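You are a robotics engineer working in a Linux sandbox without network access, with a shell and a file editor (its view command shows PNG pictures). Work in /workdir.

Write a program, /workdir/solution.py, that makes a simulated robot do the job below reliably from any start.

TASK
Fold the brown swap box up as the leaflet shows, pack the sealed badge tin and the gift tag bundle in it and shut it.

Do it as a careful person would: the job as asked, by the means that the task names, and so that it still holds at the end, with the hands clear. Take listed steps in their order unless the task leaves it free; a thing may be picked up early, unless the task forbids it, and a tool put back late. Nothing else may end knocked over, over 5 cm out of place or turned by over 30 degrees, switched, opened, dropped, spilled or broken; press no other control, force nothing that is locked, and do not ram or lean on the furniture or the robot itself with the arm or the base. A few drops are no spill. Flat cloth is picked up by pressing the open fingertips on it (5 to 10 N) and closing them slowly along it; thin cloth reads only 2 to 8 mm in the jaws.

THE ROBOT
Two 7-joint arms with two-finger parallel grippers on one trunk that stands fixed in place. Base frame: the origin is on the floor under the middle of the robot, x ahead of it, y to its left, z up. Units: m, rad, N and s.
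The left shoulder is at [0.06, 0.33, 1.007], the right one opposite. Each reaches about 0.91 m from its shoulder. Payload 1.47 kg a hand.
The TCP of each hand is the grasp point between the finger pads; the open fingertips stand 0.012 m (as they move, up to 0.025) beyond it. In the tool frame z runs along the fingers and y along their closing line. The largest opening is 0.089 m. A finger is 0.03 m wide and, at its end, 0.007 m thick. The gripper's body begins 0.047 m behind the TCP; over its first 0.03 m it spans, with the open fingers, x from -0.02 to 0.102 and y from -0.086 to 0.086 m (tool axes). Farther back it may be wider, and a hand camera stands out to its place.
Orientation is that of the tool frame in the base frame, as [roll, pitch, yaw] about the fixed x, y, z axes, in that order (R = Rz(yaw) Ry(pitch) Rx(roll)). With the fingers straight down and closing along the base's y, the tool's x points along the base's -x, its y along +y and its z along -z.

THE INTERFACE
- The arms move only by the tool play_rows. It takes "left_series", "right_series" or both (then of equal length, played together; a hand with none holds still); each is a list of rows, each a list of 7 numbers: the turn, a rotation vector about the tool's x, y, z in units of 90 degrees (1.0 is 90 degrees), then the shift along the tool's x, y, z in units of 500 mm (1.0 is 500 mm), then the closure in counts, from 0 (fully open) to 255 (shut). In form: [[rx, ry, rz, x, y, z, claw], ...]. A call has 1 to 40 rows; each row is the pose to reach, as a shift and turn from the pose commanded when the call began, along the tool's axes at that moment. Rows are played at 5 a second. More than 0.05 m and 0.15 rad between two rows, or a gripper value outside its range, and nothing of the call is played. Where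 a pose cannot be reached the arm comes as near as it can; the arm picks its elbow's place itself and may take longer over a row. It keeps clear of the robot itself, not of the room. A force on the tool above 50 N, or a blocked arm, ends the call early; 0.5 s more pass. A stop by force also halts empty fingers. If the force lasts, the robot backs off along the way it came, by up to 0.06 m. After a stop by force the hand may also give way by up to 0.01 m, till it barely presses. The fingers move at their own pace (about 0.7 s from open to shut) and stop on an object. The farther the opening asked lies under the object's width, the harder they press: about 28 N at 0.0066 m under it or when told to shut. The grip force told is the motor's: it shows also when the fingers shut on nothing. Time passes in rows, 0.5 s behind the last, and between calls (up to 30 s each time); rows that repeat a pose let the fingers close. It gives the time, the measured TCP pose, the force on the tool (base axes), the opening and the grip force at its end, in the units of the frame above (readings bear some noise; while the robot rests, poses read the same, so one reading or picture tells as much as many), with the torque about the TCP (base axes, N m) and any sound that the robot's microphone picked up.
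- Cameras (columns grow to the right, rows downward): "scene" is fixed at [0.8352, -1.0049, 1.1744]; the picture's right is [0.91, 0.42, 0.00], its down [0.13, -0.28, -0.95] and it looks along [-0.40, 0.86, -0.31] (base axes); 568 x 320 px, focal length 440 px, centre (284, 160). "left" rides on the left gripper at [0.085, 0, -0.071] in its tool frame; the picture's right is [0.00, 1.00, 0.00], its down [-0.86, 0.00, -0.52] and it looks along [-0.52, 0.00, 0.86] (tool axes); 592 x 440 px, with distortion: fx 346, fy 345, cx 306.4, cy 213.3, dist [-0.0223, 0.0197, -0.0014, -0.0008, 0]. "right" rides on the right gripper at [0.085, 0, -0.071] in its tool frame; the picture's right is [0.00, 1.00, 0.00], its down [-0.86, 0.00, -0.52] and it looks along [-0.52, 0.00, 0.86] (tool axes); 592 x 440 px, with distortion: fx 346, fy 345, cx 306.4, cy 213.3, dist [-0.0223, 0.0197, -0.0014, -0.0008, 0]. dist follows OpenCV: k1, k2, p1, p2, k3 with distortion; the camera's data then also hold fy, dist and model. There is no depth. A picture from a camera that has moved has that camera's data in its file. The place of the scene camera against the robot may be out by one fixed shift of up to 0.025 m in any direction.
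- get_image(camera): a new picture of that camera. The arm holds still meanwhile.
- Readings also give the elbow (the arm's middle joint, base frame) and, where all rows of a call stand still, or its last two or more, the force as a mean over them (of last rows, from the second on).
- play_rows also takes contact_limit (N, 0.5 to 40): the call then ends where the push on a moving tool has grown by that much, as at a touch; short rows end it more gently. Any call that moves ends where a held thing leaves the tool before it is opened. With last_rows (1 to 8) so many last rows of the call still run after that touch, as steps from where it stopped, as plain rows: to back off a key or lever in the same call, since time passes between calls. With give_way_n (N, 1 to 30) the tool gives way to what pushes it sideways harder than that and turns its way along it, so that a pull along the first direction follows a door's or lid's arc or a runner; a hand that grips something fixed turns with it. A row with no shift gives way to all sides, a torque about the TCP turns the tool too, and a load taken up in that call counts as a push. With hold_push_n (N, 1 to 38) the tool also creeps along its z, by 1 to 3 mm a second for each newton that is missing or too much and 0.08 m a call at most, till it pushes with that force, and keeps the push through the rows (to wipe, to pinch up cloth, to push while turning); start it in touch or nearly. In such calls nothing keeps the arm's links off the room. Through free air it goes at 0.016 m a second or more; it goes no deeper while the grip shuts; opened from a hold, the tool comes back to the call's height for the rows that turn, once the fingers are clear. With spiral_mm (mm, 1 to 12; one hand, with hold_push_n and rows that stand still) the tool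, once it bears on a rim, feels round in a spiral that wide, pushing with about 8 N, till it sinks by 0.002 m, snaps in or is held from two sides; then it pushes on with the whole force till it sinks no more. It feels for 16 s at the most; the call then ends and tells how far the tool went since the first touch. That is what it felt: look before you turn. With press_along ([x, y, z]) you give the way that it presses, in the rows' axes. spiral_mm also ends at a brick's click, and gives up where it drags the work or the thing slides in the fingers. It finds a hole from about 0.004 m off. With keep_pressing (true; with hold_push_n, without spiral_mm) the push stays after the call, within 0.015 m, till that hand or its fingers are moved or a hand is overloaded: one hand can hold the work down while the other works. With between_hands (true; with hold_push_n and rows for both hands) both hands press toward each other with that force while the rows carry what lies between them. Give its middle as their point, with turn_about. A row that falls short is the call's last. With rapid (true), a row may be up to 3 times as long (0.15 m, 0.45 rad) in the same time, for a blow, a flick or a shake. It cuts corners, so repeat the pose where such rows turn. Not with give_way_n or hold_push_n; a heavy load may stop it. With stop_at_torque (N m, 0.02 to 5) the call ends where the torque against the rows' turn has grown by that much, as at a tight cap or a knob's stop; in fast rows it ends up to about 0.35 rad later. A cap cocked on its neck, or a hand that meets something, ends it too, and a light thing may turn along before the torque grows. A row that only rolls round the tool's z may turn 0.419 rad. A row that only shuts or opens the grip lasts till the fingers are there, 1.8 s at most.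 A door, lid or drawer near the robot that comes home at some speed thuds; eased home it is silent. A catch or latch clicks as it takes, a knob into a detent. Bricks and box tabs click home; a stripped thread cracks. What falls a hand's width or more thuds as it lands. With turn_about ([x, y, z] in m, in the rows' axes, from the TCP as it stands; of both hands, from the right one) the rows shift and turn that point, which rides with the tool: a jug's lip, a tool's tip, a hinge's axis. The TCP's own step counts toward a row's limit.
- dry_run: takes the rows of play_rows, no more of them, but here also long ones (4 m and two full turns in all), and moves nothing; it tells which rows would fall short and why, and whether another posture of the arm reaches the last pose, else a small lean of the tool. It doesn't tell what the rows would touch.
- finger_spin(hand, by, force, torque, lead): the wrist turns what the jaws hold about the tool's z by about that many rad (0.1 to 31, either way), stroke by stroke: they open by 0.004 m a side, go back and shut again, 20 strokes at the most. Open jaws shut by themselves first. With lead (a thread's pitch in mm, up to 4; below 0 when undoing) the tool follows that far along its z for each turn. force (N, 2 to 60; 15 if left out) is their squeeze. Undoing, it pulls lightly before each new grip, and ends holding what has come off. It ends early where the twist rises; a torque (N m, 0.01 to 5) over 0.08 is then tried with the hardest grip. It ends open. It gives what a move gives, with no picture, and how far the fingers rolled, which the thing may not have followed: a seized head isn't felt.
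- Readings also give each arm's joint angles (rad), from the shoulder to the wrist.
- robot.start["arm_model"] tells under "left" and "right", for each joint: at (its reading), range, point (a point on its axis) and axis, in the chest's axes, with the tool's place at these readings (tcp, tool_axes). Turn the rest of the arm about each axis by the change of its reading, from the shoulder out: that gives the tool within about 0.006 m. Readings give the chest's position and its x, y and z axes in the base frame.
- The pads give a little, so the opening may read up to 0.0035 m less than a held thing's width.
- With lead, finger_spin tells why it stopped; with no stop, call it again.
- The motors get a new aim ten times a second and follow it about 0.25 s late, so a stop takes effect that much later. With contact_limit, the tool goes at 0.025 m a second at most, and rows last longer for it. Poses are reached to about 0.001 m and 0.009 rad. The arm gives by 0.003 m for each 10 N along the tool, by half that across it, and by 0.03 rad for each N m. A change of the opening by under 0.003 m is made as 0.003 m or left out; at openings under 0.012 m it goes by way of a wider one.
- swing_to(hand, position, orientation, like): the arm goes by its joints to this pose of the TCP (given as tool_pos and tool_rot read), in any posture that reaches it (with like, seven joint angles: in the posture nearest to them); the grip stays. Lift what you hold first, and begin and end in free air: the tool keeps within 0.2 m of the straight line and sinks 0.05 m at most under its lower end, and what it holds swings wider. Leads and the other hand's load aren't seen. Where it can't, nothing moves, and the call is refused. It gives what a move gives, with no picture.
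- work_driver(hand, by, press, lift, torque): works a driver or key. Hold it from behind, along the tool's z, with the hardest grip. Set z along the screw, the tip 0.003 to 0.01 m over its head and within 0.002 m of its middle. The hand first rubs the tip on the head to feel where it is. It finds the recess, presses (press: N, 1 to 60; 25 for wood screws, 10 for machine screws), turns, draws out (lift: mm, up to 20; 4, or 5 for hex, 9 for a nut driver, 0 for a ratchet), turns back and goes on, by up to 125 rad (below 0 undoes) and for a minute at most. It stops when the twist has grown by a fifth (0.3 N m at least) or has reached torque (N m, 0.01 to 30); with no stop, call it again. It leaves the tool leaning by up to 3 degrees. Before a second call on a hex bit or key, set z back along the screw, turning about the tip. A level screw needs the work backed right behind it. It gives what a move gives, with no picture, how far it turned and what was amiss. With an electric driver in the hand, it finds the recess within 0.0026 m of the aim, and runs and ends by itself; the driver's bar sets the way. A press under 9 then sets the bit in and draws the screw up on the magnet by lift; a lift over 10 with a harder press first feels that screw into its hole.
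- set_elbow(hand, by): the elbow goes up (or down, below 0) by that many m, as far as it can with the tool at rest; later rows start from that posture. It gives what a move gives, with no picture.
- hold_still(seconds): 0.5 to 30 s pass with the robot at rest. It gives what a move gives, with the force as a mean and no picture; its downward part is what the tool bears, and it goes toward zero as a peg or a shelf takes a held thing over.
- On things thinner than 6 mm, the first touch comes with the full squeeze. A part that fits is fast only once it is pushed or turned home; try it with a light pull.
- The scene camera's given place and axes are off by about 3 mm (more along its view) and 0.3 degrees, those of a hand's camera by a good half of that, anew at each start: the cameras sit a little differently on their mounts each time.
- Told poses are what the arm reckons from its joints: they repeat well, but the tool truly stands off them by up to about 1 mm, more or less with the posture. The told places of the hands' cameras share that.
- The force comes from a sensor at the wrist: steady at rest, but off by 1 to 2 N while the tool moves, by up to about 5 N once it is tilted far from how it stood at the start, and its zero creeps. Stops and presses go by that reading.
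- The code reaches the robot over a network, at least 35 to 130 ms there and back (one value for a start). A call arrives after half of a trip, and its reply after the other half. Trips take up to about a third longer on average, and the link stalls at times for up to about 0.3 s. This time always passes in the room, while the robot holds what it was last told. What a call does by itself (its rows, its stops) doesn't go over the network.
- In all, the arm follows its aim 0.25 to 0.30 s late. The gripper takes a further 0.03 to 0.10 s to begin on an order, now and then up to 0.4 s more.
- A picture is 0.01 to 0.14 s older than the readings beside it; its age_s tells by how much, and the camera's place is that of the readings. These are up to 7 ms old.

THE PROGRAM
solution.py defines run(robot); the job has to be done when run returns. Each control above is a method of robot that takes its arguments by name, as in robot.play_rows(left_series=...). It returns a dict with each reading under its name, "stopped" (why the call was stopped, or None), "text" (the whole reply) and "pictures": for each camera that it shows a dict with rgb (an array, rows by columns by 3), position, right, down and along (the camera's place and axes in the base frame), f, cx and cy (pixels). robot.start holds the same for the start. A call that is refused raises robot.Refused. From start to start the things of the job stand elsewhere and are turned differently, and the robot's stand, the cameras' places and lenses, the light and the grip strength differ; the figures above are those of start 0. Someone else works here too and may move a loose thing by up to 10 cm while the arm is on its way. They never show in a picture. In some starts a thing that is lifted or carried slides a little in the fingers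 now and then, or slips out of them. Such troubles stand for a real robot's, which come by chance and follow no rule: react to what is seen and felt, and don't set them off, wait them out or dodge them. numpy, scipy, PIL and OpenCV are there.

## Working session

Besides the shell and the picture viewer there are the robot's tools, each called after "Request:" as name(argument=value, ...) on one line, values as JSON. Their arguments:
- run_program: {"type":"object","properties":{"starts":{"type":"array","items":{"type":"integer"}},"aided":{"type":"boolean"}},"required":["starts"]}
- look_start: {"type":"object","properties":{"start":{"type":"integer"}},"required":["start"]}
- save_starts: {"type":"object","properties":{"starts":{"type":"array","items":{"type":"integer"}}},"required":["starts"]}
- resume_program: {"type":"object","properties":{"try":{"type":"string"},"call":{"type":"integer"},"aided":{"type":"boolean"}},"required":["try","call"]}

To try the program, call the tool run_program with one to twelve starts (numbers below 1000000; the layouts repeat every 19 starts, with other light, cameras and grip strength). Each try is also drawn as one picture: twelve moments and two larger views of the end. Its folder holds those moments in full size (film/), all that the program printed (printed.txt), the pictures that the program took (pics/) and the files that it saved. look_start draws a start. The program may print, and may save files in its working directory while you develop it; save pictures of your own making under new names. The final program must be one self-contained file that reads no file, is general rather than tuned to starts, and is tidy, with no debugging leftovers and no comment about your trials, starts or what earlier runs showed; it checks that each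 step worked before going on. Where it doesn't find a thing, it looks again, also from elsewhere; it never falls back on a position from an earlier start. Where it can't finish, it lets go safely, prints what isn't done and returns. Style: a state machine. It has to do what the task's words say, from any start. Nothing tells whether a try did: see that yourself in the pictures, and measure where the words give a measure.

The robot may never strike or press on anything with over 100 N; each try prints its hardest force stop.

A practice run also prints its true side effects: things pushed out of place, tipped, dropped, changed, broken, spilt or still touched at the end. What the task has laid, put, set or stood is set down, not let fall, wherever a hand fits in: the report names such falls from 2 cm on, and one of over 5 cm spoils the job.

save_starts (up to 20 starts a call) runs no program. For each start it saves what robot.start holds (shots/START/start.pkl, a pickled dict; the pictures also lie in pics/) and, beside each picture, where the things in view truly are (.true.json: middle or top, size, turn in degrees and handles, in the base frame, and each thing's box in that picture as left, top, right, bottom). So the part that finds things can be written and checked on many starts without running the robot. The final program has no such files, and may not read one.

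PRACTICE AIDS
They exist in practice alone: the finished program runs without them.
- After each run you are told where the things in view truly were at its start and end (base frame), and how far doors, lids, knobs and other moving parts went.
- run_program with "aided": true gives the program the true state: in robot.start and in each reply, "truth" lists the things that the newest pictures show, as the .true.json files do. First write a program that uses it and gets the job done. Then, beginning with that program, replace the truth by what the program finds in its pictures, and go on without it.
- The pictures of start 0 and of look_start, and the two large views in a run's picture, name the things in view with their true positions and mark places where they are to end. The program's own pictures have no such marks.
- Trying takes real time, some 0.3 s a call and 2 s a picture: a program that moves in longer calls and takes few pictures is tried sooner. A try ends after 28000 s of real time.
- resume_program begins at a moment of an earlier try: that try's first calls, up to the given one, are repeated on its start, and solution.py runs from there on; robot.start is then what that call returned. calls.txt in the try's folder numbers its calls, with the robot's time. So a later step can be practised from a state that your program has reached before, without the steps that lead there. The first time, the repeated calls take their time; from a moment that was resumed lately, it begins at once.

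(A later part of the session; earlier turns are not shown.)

```bash
cd /workdir/dev; cat src/p8_job.py
```

```text
# ---------------------------------------------------------------- the job

Step = namedtuple("Step", "name plan work creases done")
Transfer = namedtuple("Transfer", "cost grasp thing goal")
LOOKOUTS = [np.array([x, y, TABLE_Z]) for x, y in
            ((0.5, 0.3), (0.5, -0.3), (0.75, 0.16), (0.75, -0.2), (0.55, -0.6), (0.55, 0.55), (0.35, 0))]


def is_locked(box):
    return box["front"] > 80 and box["rim"] > 60


def steps():
    """The leaflet's steps, then the packing and the shutting. done tells from the box whether a step holds."""
    def side(s):
        name = sided("side", s)
        return Step(f"fold the {'right' if s > 0 else 'left'} side up", partial(side_plan, s=s),
                    partial(fold_side, s=s), {name: span(0, 96)}, lambda box: box[name] > 50)

    def ears(end, name):
        names = [sided(name, s) for s in SIDES]
        return Step(f"fold the {name}s in", partial(ears_plan, end=end), partial(fold_ears, end=end),
                    {n: span(0, 90, 10) for n in names}, lambda box: all(box[n] > 60 for n in names))

    def wing(s):
        name = sided("wing", s)
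        return Step(f"fold the {'right' if s > 0 else 'left'} wing", partial(wing_plan, s=s), partial(fold_wing, s=s),
                    {name: span(0, 102)}, lambda box: box[name] > 78)

    return [
        side(-1), side(1), ears(FRONT, "front ear"), ears(BACK, "back ear"),
        Step("raise the front wall", front_plan, lift_front, {"front": span(0, 66), "inner": span(0, 66)},
             lambda box: box["front"] > 25),
        Step("roll the inner wall in", lock_plan, lock_front, {}, is_locked),
        Step("press the tabs home", lambda hands, box: seat_plan(hands[FRONT]), seat_front, {}, None),
        Step("raise the back wall", back_plan, raise_back, {"back": span(0, 60, 4), "lid": span(0, 40, 4)},
             lambda box: box["back"] > 24),
        wing(-1), wing(1),
        Step("fold the flap", flap_plan, fold_flap, {"lid": span(0, 40, 4), "flap": span(0, 90)},
             lambda box: box["flap"] > 30),
        Step("pack the tags", None, "tags", {}, None),
        Step("pack the tin", None, "tin", {}, None),
        Step("shut the lid", shut_plan, shut_lid,
             {"lid": span(2, 92, 3), "back": span(28, 88, 3), "flap": span(-24, 84)},
             lambda box: box["back"] + box["lid"] > 172),
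    ]


class State(enum.Enum):
    SURVEY = enum.auto()
    ARRANGE = enum.auto()
    WORK = enum.auto()
    INSPECT = enum.auto()
    RECOVER = enum.auto()
    FINISH = enum.auto()
    END = enum.auto()


class Job(Bench):
    """Each state is a method that returns the next state."""

    MOST_TROUBLES = 7
    MOST_ROUNDS = 220

    def __init__(self, robot):
        super().__init__(robot)
        self.todo = steps()
        self.hands, self.heading, self.slot_side = {}, 0, 1
        self.troubles = self.moves = self.setbacks = 0
        self.before, self.finished = None, False
        self.carrying = self.clearing_for = None
        self.packed = set()
        self.shunned = []

    def run(self):
        state, rounds = State.SURVEY, 0
        while state is not State.END:
            rounds += 1
            if rounds > self.MOST_ROUNDS and state is State.ARRANGE:
                state = State.FINISH
            try:
                state = getattr(self, state.name.lower())()
            except Trouble as trouble:
                self.troubles += 1
                if isinstance(trouble, OutOfReach) and state is State.WORK:
                    self.shunned.append(self.box)
                print(f"Trying to {self.todo[0].name if self.todo else 'finish'}: {trouble}")
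                state = State.RECOVER

    def overview(self):
        views = []
        for hand in HANDS:
            side = np.sign(SHOULDER[hand][1])
            self.parked.add(other(hand))
            self.fly(hand, camera_at(np.array([330, side * 360, 1310]), np.array([630, side * 220, 735]), -X))
            views.append(self.rig.view(hand))
        self.parked.clear()
        return views

    def spot_things(self, views, kinds):
        seen = {kind: thing for kind in kinds if (thing := spot_thing(self.eyes, views, kind))}
        self.things.update({kind: surer(self.things.get(kind), thing) for kind, thing in seen.items()})
        return set(seen)

    def survey(self):
        views = self.overview()
        box = self.eyes.search(views, Box(0.55, -0.1), 0.45, np.arange(0, 360, 5))
        fit = self.eyes.fit(views, box, POSE_SLACK)
        if fit.match < 0.5:
            raise Trouble("the blank is not to be seen")
        self.box = fit.box
        self.spot_things(views, KINDS)
        self.planner = Planner(Room(self.eyes, views, self.box, self.things.values()))
        for hand in HANDS:
            views += [self.picture(hand, self.middle(), aside, distance=410, tilt=22) for aside in (-50, 50)]
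        fit = self.eyes.fit(views, self.box, POSE_SLACK)
        self.box = fit.box
        self.eyes.learn(fit)
        self.spot_things(views, KINDS)
        self.planner = Planner(Room(self.eyes, views, self.box, self.things.values()))
        self.heading = 0 if cosd(self.box["yaw"]) > 0 else 180
        self.hands = dict(zip((BACK, FRONT), HANDS[::-1] if self.heading else HANDS))
        for kind in KINDS:
            self.locate(kind)
        return State.ARRANGE

    def loose(self):
        return [thing for kind, thing in self.things.items() if kind not in self.packed]

    def support(self):
        """What has to lie over the table: the floor, and a finger's place beside each edge that is yet to be lifted."""
        flat = [n for n in ("side-", "side+", "inner") if self.box[n] < 15]
        return np.vstack([CORNERS[name] + 22 * PANELS[name].outward for name in ["floor", *flat]]) * [1, 1, 0]

    def hindrances(self, plan, goal):
        """The things in the way of the box or of the hands; for each, how to choose its transfer, if one helps."""
        swept = np.vstack([box.surface() for box in between(self.box, goal)])
        cost, chosen = self.planner.choose(plan, goal)
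        for thing in self.loose():
            if thing.gap(swept) < 0.02 or self.planner.choose(plan, goal, thing.balls)[0] > cost + 2:
                choose = partial(self.way_aside, thing.kind, np.vstack([swept, low_points(chosen, goal)]))
                spot = choose().goal
                yield thing, choose if spot.gap(swept) > 0.02 and norm(spot.origin - thing.origin) > 0.02 else None

    def arrange(self):
        """Make room for the next step: put the things aside and slide the box to where the arms work well."""
        goal, self.clearing_for = self.clearing_for, None
        if self.todo[0].plan is None or self.moves >= 6 + self.troubles:
            return State.WORK
        plans, pinned = [s.plan(self.hands, self.box) for s in self.todo if s.plan], []
        place = partial(self.planner.place, self.box, plans, self.support(), self.heading, self.shunned, self.loose())
        for _ in range(2):
            goal = goal if goal and not pinned else place(pinned)
            for thing, choose in self.hindrances(plans[0], goal or self.box):
                if choose:
                    self.moves += 1
                    self.transfer(choose)
                    self.clearing_for = goal
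                    return State.INSPECT
                pinned.append(thing)
            if not pinned:
                break
        if not goal:
            return State.WORK
        self.moves += 1
        (self.slide if max(self.box["side-"], self.box["side+"]) > 50 else self.drag)(goal)
        return State.INSPECT

    def partway(self, goal, rate):
        """The farthest stop toward a goal to which the box can be moved in one go, and how."""
        for stop in between(self.box, goal, 4)[:0:-1]:
            cost, how = rate(stop)
            if cost < 40:
                break
        if cost > 80:
            self.shunned.append(goal)
            raise Trouble("the hands cannot move the box to a better place")
        return stop, how

    def drag_paths(self, goal):
        """The cost and the paths of the best pair of hands' places on the blank, far enough apart to turn it."""
        options = []
        for hand in HANDS:
            rated = [(self.planner.choose(way, BASE)[0], way) for way in drag_ways(hand, self.box, goal)]
            options.append([(cost, way, arm_balls(hand, way.legs["slide"][::4])[..., :3])
                            for cost, way in sorted(rated, key=lambda r: r[0])[:50]])

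        def cost(pair):
            (cost_a, a, balls_a), (cost_b, b, balls_b) = pair
            return (cost_a + cost_b + excess(-norm(a.spot - b.spot), -260, 35)
                    + excess(-arms_gap(balls_a, balls_b).min(), -0.06, 0.008))

        pair = min(itertools.product(*options), key=cost)
        return cost(pair), {way.hand: way.legs["slide"] for _, way, _ in pair}

    def drag(self, goal):
        """Slide the blank with both hands pressing on it."""
        rig, (goal, paths) = self.rig, self.partway(goal, self.drag_paths)
        for hand, path in paths.items():
            self.fly(hand, path[0])
            self.busy.add(hand)
            rig.go(hand, shifted(path[0], 8 * Z))
            rig.go(hand, shifted(path[0], -12 * Z), step=3, contact_limit=4)
            paths[hand] = [pose._replace(p=pose.p + rig.aim[hand].p - path[0].p) for pose in path[:1] * 4 + path]
        rig.play(paths, step=12, spin=5, hold_push_n=7)
        self.box = goal
        for hand in HANDS:
            self.let_up(hand)

    def slide(self, goal):
        goal, way = self.partway(goal, lambda stop: self.planner.choose(slide_ways(self.box, stop), BASE))
        self.grip_wall(way.grip)
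        self.rig.go(way.hand, *way.legs["slide"], step=15, spin=5)
        self.box = goal
        self.release_wall(way.hand)

    def work(self):
        step = self.todo[0]
        self.before = {name: self.box[name] for name in HINGES}
        if step.plan:
            loose = np.vstack([np.zeros((0, 4))] + [thing.balls for thing in self.loose()])
            step.work(self, self.choose(step.plan(self.hands, self.box), self.box, loose, 200))
        else:
            self.pack(step.work)
        self.finished = True
        return State.INSPECT

    def inspect(self):
        """Look at the box with both hands off it, and go on to the next step if this one holds."""
        step = self.todo[0]
        views = [self.picture(hand, self.middle()) for hand in sorted(HANDS, key=lambda h: h in self.parked)]
        shutting = step.work is shut_lid
        guesses = [self.before] * bool(self.before) + [SPRUNG] * int(self.box["rim"] > 20) + AJAR * shutting
        self.measure(views, step.creases if self.before else {}, guesses)
        seen = self.spot_things(views, KINDS)
        finished, self.finished, self.before = self.finished, False, None
        undone = [kind for kind in seen & self.packed if not self.is_packed(kind)]
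        if "front" in self.fixed and not is_locked(self.box):
            self.fixed = {"rim"}
            undone += [lock_front, seat_front]
        if step.work is lock_front and self.box["front"] < 25:
            undone.append(lift_front)
        if shutting and self.box["flap"] < 30 and not step.done(self.box):
            undone.append(fold_flap)
        if undone:
            self.todo[:0] = [s for s in steps() if s.work in undone]
            self.setbacks += 1
            return State.ARRANGE if self.setbacks < 5 else State.FINISH
        if step.plan is None:
            held = finished and self.is_packed(step.work)
        else:
            held = step.done(self.box) if step.done else finished
        if held:
            self.todo.pop(0)
            self.troubles, self.moves, self.shunned, self.last_alarm = 0, 0, [], None
        elif finished and (step.plan or self.moves > 2):
            self.troubles += 1
            print(f"The try to {step.name} did not hold.")
        if not self.todo or self.troubles > self.MOST_TROUBLES:
            return State.FINISH
        return State.ARRANGE

    def recover(self):
        if self.troubles > self.MOST_TROUBLES + 3:
            return State.FINISH
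        if self.carrying:
            self.set_down(self.carrying)
        for hand in sorted(HANDS, key=lambda h: h in self.busy):
            with contextlib.suppress(Trouble):
                self.withdraw(hand)
        if self.troubles > self.MOST_TROUBLES or not self.todo:
            return State.FINISH
        return State.INSPECT if self.hands else State.SURVEY

    def finish(self):
        for hand in HANDS:
            with contextlib.suppress(Trouble):
                self.park(hand)
        if self.todo:
            print("Not done: " + "; ".join(step.name for step in self.todo) + ".")
        else:
            print("The box is folded, packed and shut.")
        return State.END

    # the tin and the tags

    def is_packed(self, kind):
        """Whether a thing lies in the box, out of the way of the lid's wings and flap and of the other thing."""
        thing = self.things.get(kind)
        inside = thing and (np.abs(self.box.to_box(thing.balls[:, :3])[:, :2]) + thing.balls[:, 3:] * 1000
                            < (71, 64)).all()
        if inside and kind == "tags" and "tin" not in self.packed:
            self.slot_side = np.sign(self.box.to_box(thing.origin)[0])
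            inside = thing.gap(slots("tin", self.box, self.slot_side)[0].origin[None]) > 0.022
        (self.packed.add if inside else self.packed.discard)(kind)
        return inside

    def missing(self, kind):
        return kind not in self.things or self.things[kind].misfit == np.inf

    def locate(self, kind):
        """Where a thing lies. One that is missing is looked for round its last place, then all over the table."""
        last = [self.things[kind].origin] if kind in self.things else []
        for point, hand in itertools.product([*last, self.box.origin, *LOOKOUTS], HANDS):
            if self.missing(kind) and point[1] * np.sign(SHOULDER[hand][1]) > -0.15:
                self.spot_things([self.picture(hand, point, distance=430, tilt=25)], [kind])
        if self.missing(kind):
            raise Trouble(f"the {kind} cannot be seen")
        return self.things[kind]

    def around(self, kind):
        return np.vstack([box_balls(self.box)] + [t.balls for k, t in self.things.items() if k != kind])

    def best_transfer(self, kind, goals, penalties, tilts):
        """The cheapest grasp that suits the thing, one of its goals and the route between them."""
        thing, planner = self.locate(kind), self.planner
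        starts = [thing._replace(yaw=thing.yaw + a) for a in range(0, 360, 180 if kind == "tags" else 15)]
        twists = np.abs(wrap(np.subtract.outer([s.yaw for s in starts], [g.yaw for g in goals])))
        options = []
        for hand, tilt in itertools.product(HANDS, tilts):
            grasp = grasp_way(hand, kind, tilt)
            pick = planner.cost(grasp, *frames(starts), self.around(kind))
            put = planner.cost(grasp, *frames(goals)) + penalties - grasp.bias
            costs = pick[:, None] + put + twists / 180
            options += [Transfer(costs[i, j], grasp, starts[i], goals[j])
                        for i, j in zip(*np.unravel_index(np.argsort(costs, None)[:3], costs.shape))]
        best = None
        for option in sorted(options, key=lambda option: option.cost)[:15]:
            if best is None or option.cost < best.cost:
                strain, _ = planner.choose(carry_ways(*option[1:], self.box, planner.room), BASE)
                option = option._replace(cost=option.cost + max(0, strain - 5) / 2)
                best = min(best or option, option, key=lambda option: option.cost)
        return best

    def way_aside(self, kind, keep_clear, hands=HANDS):
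        """A transfer to bare table, away from these points but handy for these hands."""
        thing, room = self.locate(kind), self.planner.room
        spots = np.mgrid[0.26:0.76:0.025, -0.6:0.6:0.025, TABLE_Z:TABLE_Z + 0.001:1].reshape(3, -1).T
        spots = spots[(room.on_table(spots) > 0.07) & (room.clearance(spots + 0.02 * Z) > 0.075)]
        taken = np.vstack([keep_clear] + [t.balls[:, :3] for k, t in self.things.items() if k != kind])
        gap = spatial.KDTree(taken[:, :2]).query(spots[:, :2])[0]
        reach = np.min([norm((spots - SHOULDER[hand])[:, :2]) for hand in hands], 0)
        penalty = (excess(-gap, -0.14, 0.025) + excess(-gap, -0.08, 0.005) + excess(reach, 0.58, 0.03)
                   + 8 * norm(spots - thing.origin) + 4 * norm(spots - self.box.origin))
        best = np.argsort(penalty)[:40]
        if not len(best):
            raise Trouble("there is no bare place on the table")
        yaws = np.arange(0, 360, 30)
        goals = [Thing(kind, spots[i], yaw) for i in best for yaw in yaws]
        return self.best_transfer(kind, goals, np.repeat(penalty[best], len(yaws)), (0, -15, 15, 30, 45, 58))

    def way_in(self, kind, goals):
        """A transfer straight into the box if one grasp allows it, or else to a handier place."""
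        direct = self.best_transfer(kind, goals, 0, (0, -12, 12))
        if direct.cost < 13 * max(1, self.moves - 2):
            return direct
        ease = {hand: self.planner.cost(grasp_way(hand, kind, 0), *frames(goals)).min() for hand in HANDS}
        return self.way_aside(kind, self.box.cloud()[::9], [h for h in HANDS if ease[h] < min(ease.values()) + 5])

    def nudge(self, thing, goal):
        twist = wrap(2 * (goal.yaw - thing.yaw)) / 2 if thing.kind == "tags" else 0
        plan = nudge_plan(self.hands, self.box.to_box(thing.origin), self.box.to_box(goal.origin), twist)
        hold, way = self.choose(plan, self.box, limit=200)
        self.hold(hold, 14)
        self.approach(way, "over")
        self.follow(way, "down", 3, contact_limit=3)
        self.rig.push(way.hand, 6, -Z, self.leg(way, "slide"), step=2, spin=3)
        self.things[thing.kind] = goal
        self.let_up(way.hand)
        self.park(way.hand)
        self.let_up(hold.hand)

    def pack(self, kind):
        x, y, _ = self.box.to_box(self.locate(kind).origin)
        inside = max(abs(x), abs(y)) < HALF
        if not self.packed:
            self.slot_side = 1 if x > (0 if inside else self.box.to_box(self.locate("tin").origin)[0]) else -1
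        goals = slots(kind, self.box, self.slot_side)
        self.moves += 1
        if inside:
            self.nudge(self.things[kind], goals[0])
        else:
            self.transfer(partial(self.way_in, kind, goals))

    def sight(self, view, thing, floor_z):
        """The thing as a picture shows it, turned as near as can be to how it was thought to lie."""
        seen = spot_thing(self.eyes, [view], thing.kind, floor_z)
        twist = seen and (wrap(2 * (seen.yaw - thing.yaw)) / 2 if thing.kind == "tags" else 0)
        return seen and seen._replace(yaw=thing.yaw + twist)

    def transfer(self, choose):
        """Look at a thing from close by and carry it, choosing anew if it does not lie as was thought."""
        missed = None
        for _ in range(4):
            cost, grasp, thing, goal = choose()
            if cost > 80:
                raise Trouble(f"the {thing.kind} cannot be reached")
            over = in_base(thing, grasp.legs["over"][0])
            self.fly(grasp.hand, over)
            self.rig.go(grasp.hand, over)
            seen = self.sight(self.rig.view(grasp.hand), thing, thing.origin[2])
            if not seen and not (missed and norm(missed.origin - thing.origin) < 0.01):
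                self.things[thing.kind] = missed = thing._replace(misfit=np.inf)
                continue
            self.things[thing.kind] = seen = surer(thing, seen or thing)
            if norm(seen.origin - thing.origin) < 0.02 and abs(seen.yaw - thing.yaw) < 15:
                route = self.choose(carry_ways(grasp, seen, goal, self.box, self.planner.room), BASE, limit=160)
                if self.reach_for(grasp, seen):
                    self.take(grasp, seen)
                    return self.carry(route, seen, goal)
        raise Trouble(f"the {thing.kind} cannot be made out")

    def reach_for(self, way, thing):
        """Come down to just above a thing. Returns False if it is then seen to have been moved."""
        if self.rig.go(way.hand, *(in_base(thing, pose) for pose in way.legs["down"][:-1]), step=5, contact_limit=5):
            self.planner.room.swell(0.012)
            raise Trouble(f"the hand touched something on its way down to the {thing.kind}")
        seen = self.sight(self.rig.view(way.hand), thing, thing.origin[2])
        moved = seen and seen.misfit < DOUBTFUL and (norm(seen.origin - thing.origin) > 0.009
                                                     or abs(seen.yaw - thing.yaw) > 15)
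        if moved:
            self.things[thing.kind] = seen
        return not moved

    def take(self, way, thing):
        rig, hand, width = self.rig, way.hand, KINDS[thing.kind].width
        low = in_base(thing, way.legs["down"][-1])
        if rig.go(hand, low, step=5, contact_limit=6) and rig.aim[hand].p[2] > low.p[2] + 0.002:
            raise Trouble(f"the fingers landed on something beside the {thing.kind}")
        if abs(rig.grip(hand, width - 7) - (width - 1.5)) > 3.5:
            raise Trouble(f"the fingers missed the {thing.kind}")
        self.carrying = hand

    def holds(self, hand):
        return self.rig.pose(hand).width > self.rig.aim[hand].width + 2

    def carry(self, route, thing, goal):
        """Carry a thing to its goal. If that fails, bring it back, or note where it slipped out."""
        rig, hand = self.rig, route.hand
        path = [pose._replace(width=rig.aim[hand].width) for pose in route.legs["carry"]]
        try:
            rig.go(hand, *path, step=20, spin=6, carrying=True)
            self.lower(hand, goal, route.heights[-1])
        except Trouble:
            here = rig.aim[hand]
            self.things[thing.kind] = thing._replace(origin=np.r_[here.p[:2], TABLE_Z], misfit=np.inf)
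            if self.holds(hand):
                last = np.argmin([norm((pose.p - here.p)[:2]) + 0.02 * np.abs(pose.R - here.R).sum() for pose in path])
                rig.go(hand, here._replace(p=np.r_[here.p[:2], path[last].p[2]]), *path[last::-1],
                       step=20, spin=6, carrying=True)
                self.things[thing.kind] = thing
            raise
        self.things[thing.kind] = goal
        self.set_down(hand)

    def lower(self, hand, goal, height):
        """See how the thing sits in the fingers, bring it true over its goal and nearly down to it."""
        rig = self.rig
        view = rig.view(hand)
        held = self.sight(view, goal, height)
        if not self.holds(hand):
            raise Trouble(f"the {goal.kind} slipped out")
        if held and held.misfit < DOUBTFUL + 3 and norm((held.origin - goal.origin)[:2]) < 0.04:
            p, R, width = rig.aim[hand]
            twist = turn(Z, goal.yaw - held.yaw)
            rig.go(hand, Pose(goal.origin * [1, 1, 0] + held.origin * Z + twist @ (p - held.origin), twist @ R, width),
                   carrying=True)
        low = shifted(rig.aim[hand], (goal.origin[2] + 0.012 - height) * 1000 * Z)
        if not self.is_in_place(view) or rig.go(hand, low, step=5, carrying=True, contact_limit=5):
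            raise Trouble(f"the place for the {goal.kind} is not as it was")

    def set_down(self, hand):
        """Lower what the hand carries until it rests, then let go."""
        rig, self.carrying = self.rig, None
        if self.holds(hand):
            rig.go(hand, rig.aim[hand]._replace(p=np.r_[rig.aim[hand].p[:2], TABLE_Z + 0.008]), step=3, contact_limit=4)
            rig.grip(hand, rig.pose(hand).width + 14)
        self.let_up(hand)


def frames(things):
    return np.array([t.origin for t in things]), turn(Z, [t.yaw for t in things])


def run(robot):
    Job(robot).run()
```

```bash
cd /workdir/dev; cat src/p7_bench.py
```

```text
# ---------------------------------------------------------------- seeing and moving at the table

POSE_SLACK = {"x": 0.012, "y": 0.012, "yaw": 4}


class Bench:
    """What is known of the table, and the moves that all steps share."""

    def __init__(self, robot):
        self.rig, self.eyes, self.planner = Rig(robot), Eyes(), Planner(None)
        self.box = None
        self.things = {}
        self.fixed = {"rim"}
        self.busy, self.parked = set(), set()
        self.last_alarm = None

    def obstacles(self, hand):
        """The other arm, at its work or parked, as balls."""
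        pose = self.rig.pose(other(hand)) if other(hand) in self.busy else park_ways(other(hand))[0].legs["park"][0]
        return arm_balls(other(hand), [pose])[0] + [0, 0, 0, ARMS_APART]

    def choose(self, plan, frame, obstacles=(), limit=60):
        cost, chosen = self.planner.choose(plan, frame, obstacles)
        if cost > limit:
            raise Trouble("there is no room for this move")
        return chosen

    def raised(self, hand, pose, slant=0.25):
        """The pose drawn up clear of the box, and a little toward its shoulder to spare its reach."""
        top = self.box.cloud(CORNERS)[:, 2].max() + 0.06 if self.box else 0
        rise = max(0, top - pose.p[2], TABLE_Z + 0.14 - pose.p[2])
        return pose._replace(p=pose.p + rise * (Z + slant * unit(across(SHOULDER[hand] - pose.p, Z))))

    def rise(self, hand):
        """Draw the hand up clear of the box, by any way that the arm can go."""
        for slant in (0.25, 0, -0.4):
            aim = self.rig.aim[hand]
            clear = self.raised(hand, aim, slant)
            if clear.p[2] > aim.p[2] + 0.005:
                with contextlib.suppress(OutOfReach):
                    self.rig.go(hand, shifted(aim, min(60, (clear.p[2] - aim.p[2]) * 1000) * Z), clear)
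        if self.rig.aim[hand].p[2] < TABLE_Z + 0.11:
            raise OutOfReach(f"the {hand} hand cannot be raised")

    def fly(self, hand, pose):
        """Go through free air to above a pose."""
        self.park(other(hand))
        self.swing(hand, self.raised(hand, pose))
        self.parked.discard(hand)

    def swing(self, hand, pose):
        """Go to a pose by the arm's joints, drawing the hand in first if it would sweep over anything tall."""
        self.rise(hand)
        rig, start = self.rig, self.rig.aim[hand]
        routes = [Way(hand, {"swing": rig.sweep(hand, start, pose)}, stop=None)]
        routes += [Way(hand, {"swing": rig.sweep(hand, start, stop) + rig.sweep(hand, stop, pose)}, 2, stop=stop)
                   for stop in drawn_in(hand, start) + drawn_in(hand, pose)]
        if stop := self.choose(routes, BASE, limit=np.inf).stop:
            with contextlib.suppress(OutOfReach):
                rig.swing(hand, stop)
        try:
            rig.swing(hand, pose)
        except OutOfReach:
            rig.swing(hand, halfway(hand, rig.aim[hand], pose))
            rig.swing(hand, pose)
        if abs(rig.aim[hand].width - pose.width) > 3:
            rig.grip(hand, pose.width)

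    def park(self, hand):
        if hand not in self.parked | self.busy:
            self.swing(hand, self.choose(park_ways(hand), BASE, self.obstacles(hand), np.inf).legs["park"][0])
            self.parked.add(hand)

    def picture(self, hand, target, aside=0, **options):
        """Look at a point from the side of the hand's shoulder."""
        toward = SHOULDER[hand] - target
        azimuth = np.degrees(np.arctan2(toward[1], toward[0])) + aside
        ways = view_ways(hand, target * 1000, azimuth, self.box.axes[:, 0], **options)
        for _ in range(4):
            way = self.choose(ways, BASE, self.obstacles(hand), np.inf)
            with contextlib.suppress(OutOfReach):
                self.fly(hand, way.legs["view"][0])
                return self.rig.view(hand)
            ways = [w for w in ways if norm(w.p[0] - way.p[0]) > 0.05]
        raise Trouble(f"the {hand} hand finds no place to look from")

    def middle(self):
        cloud = self.box.cloud(CORNERS)
        return (cloud.min(0) + cloud.max(0)) / 2 * [0.6, 0.6, 1] + self.box.origin * [0.4, 0.4, 0]

    def measure(self, views, creases, guesses=()):
        """Find the box anew, and the angles of the creases named, each among the angles given for it.

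        guesses are other sets of angles that the box may have instead of the expected ones.
        """
        near, far = (0.024, 6), (0.13, 40)
        starts = [(self.box.but(angles), creases) for angles in ({}, *guesses)] + [(self.box, {})] * bool(creases)
        for searches in ([near], [far, near]):
            fits = []
            for box, unknown in starts:
                for reach, twist in searches:
                    box = self.eyes.search(views, box, reach, box["yaw"] + np.arange(-twist, twist + 1, 2))
                    for name, angles in unknown.items():
                        box = self.eyes.scan(views, box, name, angles)
                bent = [n for n in HINGES if (n in creases or box[n] > 8) and n not in self.fixed]
                fits.append(self.eyes.fit(views, box, {**POSE_SLACK, **dict.fromkeys(bent, 6)}))
            covers = np.array([self.eyes.cover(views, fit.box) for fit in fits])
            ranks = np.array([fit.match for fit in fits]) + covers / max(covers.max(), 1)
            ranks[0] += 0.05
            best = fits[ranks.argmax()]
            if best.match > 0.68:
                self.box = best.box
                if len(views) > 1:
                    self.eyes.learn(best)
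                return
        raise Trouble("the box does not look as it should")

    def glance(self, hand, creases=None, play=20):
        """Look again while the other hand holds the box, which may have shifted under it by play mm."""
        before = self.box
        self.measure([self.picture(hand, self.middle())], creases or {})
        if norm(before.to_box(self.box.origin)) > play or abs(wrap(self.box["yaw"] - before["yaw"])) > play / 2:
            raise Trouble("the box has shifted under the hand that holds it")

    def expect(self, angles):
        self.box = self.box.but(angles)

    def leg(self, way, name):
        return [in_base(self.box, pose) for pose in way.legs[name]]

    def follow(self, way, name, step=30, **options):
        return self.rig.go(way.hand, *self.leg(way, name), step=step, **options)

    def is_in_place(self, view):
        """Whether a picture shows the box where it should be. An alarm that has proved false is not raised twice."""
        refuted = self.last_alarm is not None and norm(self.last_alarm - self.box.origin) < 0.004
        moved = not refuted and self.eyes.agreement(view, self.box) < 0.6
        if moved:
            self.last_alarm = self.box.origin
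        return not moved

    def approach(self, way, name, step=30):
        """Come down to a leg from free air, after seeing that the box is still there."""
        first, *rest = self.leg(way, name)
        self.fly(way.hand, first)
        if not self.busy and not self.is_in_place(self.rig.view(way.hand)):
            raise Trouble("the box is not where it was")
        self.rig.go(way.hand, first)
        self.rig.go(way.hand, *rest, step=step)

    def hold(self, way, force):
        """Press the box down and keep it so."""
        self.approach(way, "over")
        self.follow(way, "down", 2, contact_limit=3)
        self.busy.add(way.hand)
        self.rig.press(way.hand, force, 10, keep_pressing=True)

    def let_up(self, hand):
        self.rig.unload(hand, 40 * Z)
        self.busy.discard(hand)

    def pinch(self, hand, least, most):
        width = self.rig.grip(hand, 0)
        if not least <= width <= most:
            raise Trouble(f"the fingers shut to {width:.1f} mm, so they missed the card")

    def grip_wall(self, way):
        self.approach(way, "enter")
        self.busy.add(way.hand)
        self.follow(way, "grip")
        self.pinch(way.hand, way.thick - 2.2, way.thick + 4)

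    def release_wall(self, hand):
        self.rig.grip(hand, 35)
        self.let_up(hand)

    def lift_edge(self, way, top, force=18):
        """Push on a flat panel's edge toward its crease, and raise it by friction; a raised edge gives way at once."""
        rig, hand, outward = self.rig, way.hand, self.box.axes @ way.outward

        def radial(a):
            return outward * cosd(a) + Z * sind(a)

        self.approach(way, "beside")
        zero = rig.force(hand)
        self.follow(way, "touch", 2, contact_limit=5)
        rig.press(hand, 4, 3)
        rig.go(hand, shifted(rig.aim[hand], -6 * outward))
        rig.press(hand, force, 4, unit(-outward - 0.1 * Z))
        # The arm gives under the push and may bear on the table, whose friction would take the push off the edge.
        for _ in range(4):
            relief = 0.4 * max(0, (rig.force(hand) - zero)[2] - 2) * Z
            rig.push(hand, force, -outward, [shifted(rig.aim[hand], relief)] * 8)
            if (rig.force(hand) - zero)[2] < 5:
                break
        low, angle, slid = rig.aim[hand].p[2], 0, False
        for goal in (32, 42, top):
            load = rig.force(hand) - zero
            if load @ radial(angle) < force / 2:
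                slid = angle > 0
                break
            slack = 0.4 * across(load, outward) if angle == 0 else 0.6 * across(across(load, outward), Z)
            path = [shifted(rig.aim[hand], way.length * (radial(a) - radial(angle)) + slack)
                    for a in np.linspace(angle, goal, 5)]
            rig.push(hand, force, -radial((2 * angle + goal) / 3), path, step=2)
            angle = np.degrees(np.arcsin(np.clip((rig.aim[hand].p[2] - low) * 1000 / way.length, -1, 1)))
        rig.unload(hand, outward * (way.length * (1 - cosd(angle)) + 22) + 8 * Z)
        if slid:
            raise Trouble("the finger slid off the card's edge")

    def withdraw(self, hand):
        """Let go of whatever the hand is at, and draw back along the fingers or else as the arm can."""
        rig = self.rig
        rig.sync(hand)
        self.busy.discard(hand)
        if 1.5 < rig.pose(hand).width < 65:
            rig.grip(hand, rig.pose(hand).width + 22)
        if self.raised(hand, rig.aim[hand]).p[2] > rig.aim[hand].p[2] + 0.01:
            homeward = unit(across(SHOULDER[hand] - rig.aim[hand].p, Z))
            for by in (10 * Z - 45 * rig.aim[hand].R[:, 2], 50 * Z, 30 * Z + 50 * homeward):
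                with contextlib.suppress(OutOfReach):
                    rig.unload(hand, by)
                    return


# ---------------------------------------------------------------- the folding steps

def span(low, high, step=6):
    return np.arange(low, high + 1, step)


def fold_side(bench, plan, s):
    (hold, way), name = plan, sided("side", s)
    bench.hold(hold, 36)
    bench.glance(way.hand)
    if bench.box[name] < 14:
        bench.lift_edge(way, 52)
        bench.expect({name: 23})
        bench.glance(way.hand)
    bench.approach(way, "enter", 10)
    bench.follow(way, "sweep")
    bench.expect({name: 68})
    bench.follow(way, "return")
    bench.let_up(hold.hand)


def sweep_ear(bench, way, result):
    bench.approach(way, "enter")
    bench.follow(way, "sweep")
    bench.expect(result)
    bench.follow(way, "leave")


def fold_ears(bench, plan, end):
    hold, *ways = plan
    bench.hold(hold, 12)
    bench.glance(ways[0].hand)
    for s, way in zip(SIDES, ways):
        name = sided("front ear" if end == FRONT else "back ear", s)
        if bench.box[name] < 60:
            sweep_ear(bench, way, {name: 80})
    bench.let_up(hold.hand)


def lift_front(bench, plan):
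    hold, way = plan
    bench.hold(hold, 36)
    bench.glance(way.hand)
    if bench.box["inner"] + bench.box["rim"] + bench.box["front"] < 18:
        bench.lift_edge(way, 58)
        bench.expect({"inner": 22, "rim": 2})
        bench.glance(way.hand)
    bench.approach(way, "enter", 8)
    bench.follow(way, "grip")
    bench.pinch(way.hand, 0.8, 6)
    bench.follow(way, "swing")
    bench.expect({"front": 44, "rim": 3, "inner": 30})
    bench.follow(way, "leave")
    bench.let_up(hold.hand)


LOCKED = {"front": 90, "rim": 86, "inner": 94, "side-": 88, "side+": 88, "front ear-": 90, "front ear+": 90}
SPRUNG = {"front": 52, "rim": 33, "inner": 70, "side-": 77, "side+": 77, "front ear-": 78, "front ear+": 78}


def lock_front(bench, plan):
    upright, rim, (roll, tab), _ = plan
    rig, front, back = bench.rig, roll.hand, upright.hand
    bench.approach(upright, "over")
    bench.busy.add(back)
    bench.follow(upright, "down", 4)
    rig.press(back, 10, keep_pressing=True)
    if abs(rig.aim[back].p[2] - bench.leg(upright, "down")[-1].p[2]) > 0.013:
        raise Trouble("the fingers slipped off the back ears")
    bench.expect({"side-": 92, "side+": 92, "back ear-": 90, "back ear+": 90})
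    bench.glance(front, play=10)
    if bench.box["rim"] < SPRUNG["rim"]:
        bench.approach(rim, "enter")
        bench.follow(rim, "raise", 5)
        bench.follow(rim, "bend", 2)
        bench.expect({"front": 51, "rim": 24, "inner": 33})
        bench.follow(rim, "leave")
        bench.glance(front, {"front": span(2, 80)}, play=12)
    if bench.box["front"] < 25:
        raise Trouble("the front wall did not come up")
    bench.approach(roll, "enter")
    bench.follow(roll, "roll", 5)
    bench.busy.add(front)
    bench.follow(roll, "pinch", 5)
    bench.expect({**LOCKED, "back ear-": 78, "back ear+": 78})
    rig.unload(back, 40 * Z)
    bench.follow(tab, "over")
    bench.follow(tab, "down", 3)
    clicks = rig.clicks
    rig.press(back, 28, keep_pressing=True)
    for cycle in range(6):
        if rig.clicks > clicks:
            break
        bench.follow(roll, "tight")
        if cycle > 1 and rig.pose(front).width > 12.5:
            # The tabs stick on the floor short of their slots: ease off, so that the pinch can draw them on.
            rig.press(back, 8, keep_pressing=True)
            rig.press(back, 28, keep_pressing=True)
        bench.follow(roll, "loose")
    rig.grip(front, 30)
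    bench.let_up(back)
    bench.let_up(front)


def seat_front(bench, way):
    bench.hold(way, 26)
    bench.let_up(way.hand)
    bench.expect(LOCKED)
    bench.fixed.update(LOCKED)


def raise_back(bench, plan):
    grip, way, *ears = plan
    rig, front = bench.rig, grip.hand
    bench.grip_wall(grip)
    bench.glance(way.hand)
    for s, ear in zip(SIDES, ears):
        sweep_ear(bench, ear, {sided("back ear", s): 92})
    level, pivot = rig.aim[front], bench.box.to_base([0, -78, 0])

    def tipped(angle):
        R = turn(bench.box.axes[:, 0], angle)
        return Pose(pivot + R @ (level.p - pivot), R @ level.R, 0)

    rig.go(front, *map(tipped, (4, 8, 12)))
    bench.approach(way, "enter")
    rig.play({front: [tipped(a) for a in (8, 4, 0, 0)], way.hand: bench.leg(way, "take")})
    bench.follow(way, "swing")
    bench.expect({"back": 38, "lid": 2})
    bench.follow(way, "leave")
    bench.park(way.hand)
    bench.release_wall(front)


def fold_wing(bench, plan, s):
    (hold, twist, squeeze), name = plan, sided("wing", s)
    hand = twist.hand
    bench.hold(hold, 26)
    if bench.box[name] < 40:
        bench.glance(hand)
        bench.approach(twist, "enter")
        bench.follow(twist, "grip")
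        bench.pinch(hand, 0.8, 6)
        bench.follow(twist, "twist")
        bench.expect({name: 58})
        bench.follow(twist, "leave")
    bench.glance(hand)
    bench.approach(squeeze, "enter")
    bench.follow(squeeze, "fold", 5)
    bench.follow(squeeze, "grip")
    bench.pinch(hand, 2, 12)
    bench.expect({name: 92})
    bench.follow(squeeze, "leave")
    bench.park(hand)
    bench.let_up(hold.hand)


def fold_flap(bench, plan):
    hold, way = plan
    bench.hold(hold, 26)
    bench.glance(way.hand)
    bench.approach(way, "enter")
    bench.follow(way, "grip")
    bench.pinch(way.hand, 0.8, 6)
    bench.follow(way, "twist")
    bench.expect(dict(zip(("back", "lid", "flap"), way.rest)))
    bench.follow(way, "leave")
    bench.park(way.hand)
    bench.let_up(hold.hand)


SHUT = {"back": 88, "lid": 92, "flap": 84, "back ear-": 90, "back ear+": 90}
AJAR = [{"back": back, "lid": lid, "flap": 30} for back, lid in ((38, 30), (42, 42), (52, 46), (66, 60))]


def shut_lid(bench, plan):
    seat, hold, lid, blade = plan
    rig, front = bench.rig, hold.hand
    seat_front(bench, seat)
    bench.hold(hold, 10)
    bench.glance(lid.hand)
    bench.approach(lid, "enter")
    bench.busy.add(lid.hand)
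    bench.follow(lid, "raise")
    if bench.follow(lid, "lower", 5, contact_limit=16):
        raise Trouble("the lid does not come down freely")
    rig.unload(front, bench.box.axes @ [0, -9, 18])
    rig.go(front, shifted(rig.aim[front], bench.box.axes @ [0, -50, 0]))
    bench.follow(blade, "enter")
    bench.follow(lid, "poise", 3)
    bench.follow(blade, "push", 4)
    if bench.follow(lid, "tuck", 3, contact_limit=20):
        raise Trouble("the flap does not go in")
    bench.follow(blade, "leave")
    bench.follow(lid, "shut", 3)
    bench.expect(SHUT)
    bench.follow(lid, "leave", 8)
    bench.busy.clear()
```

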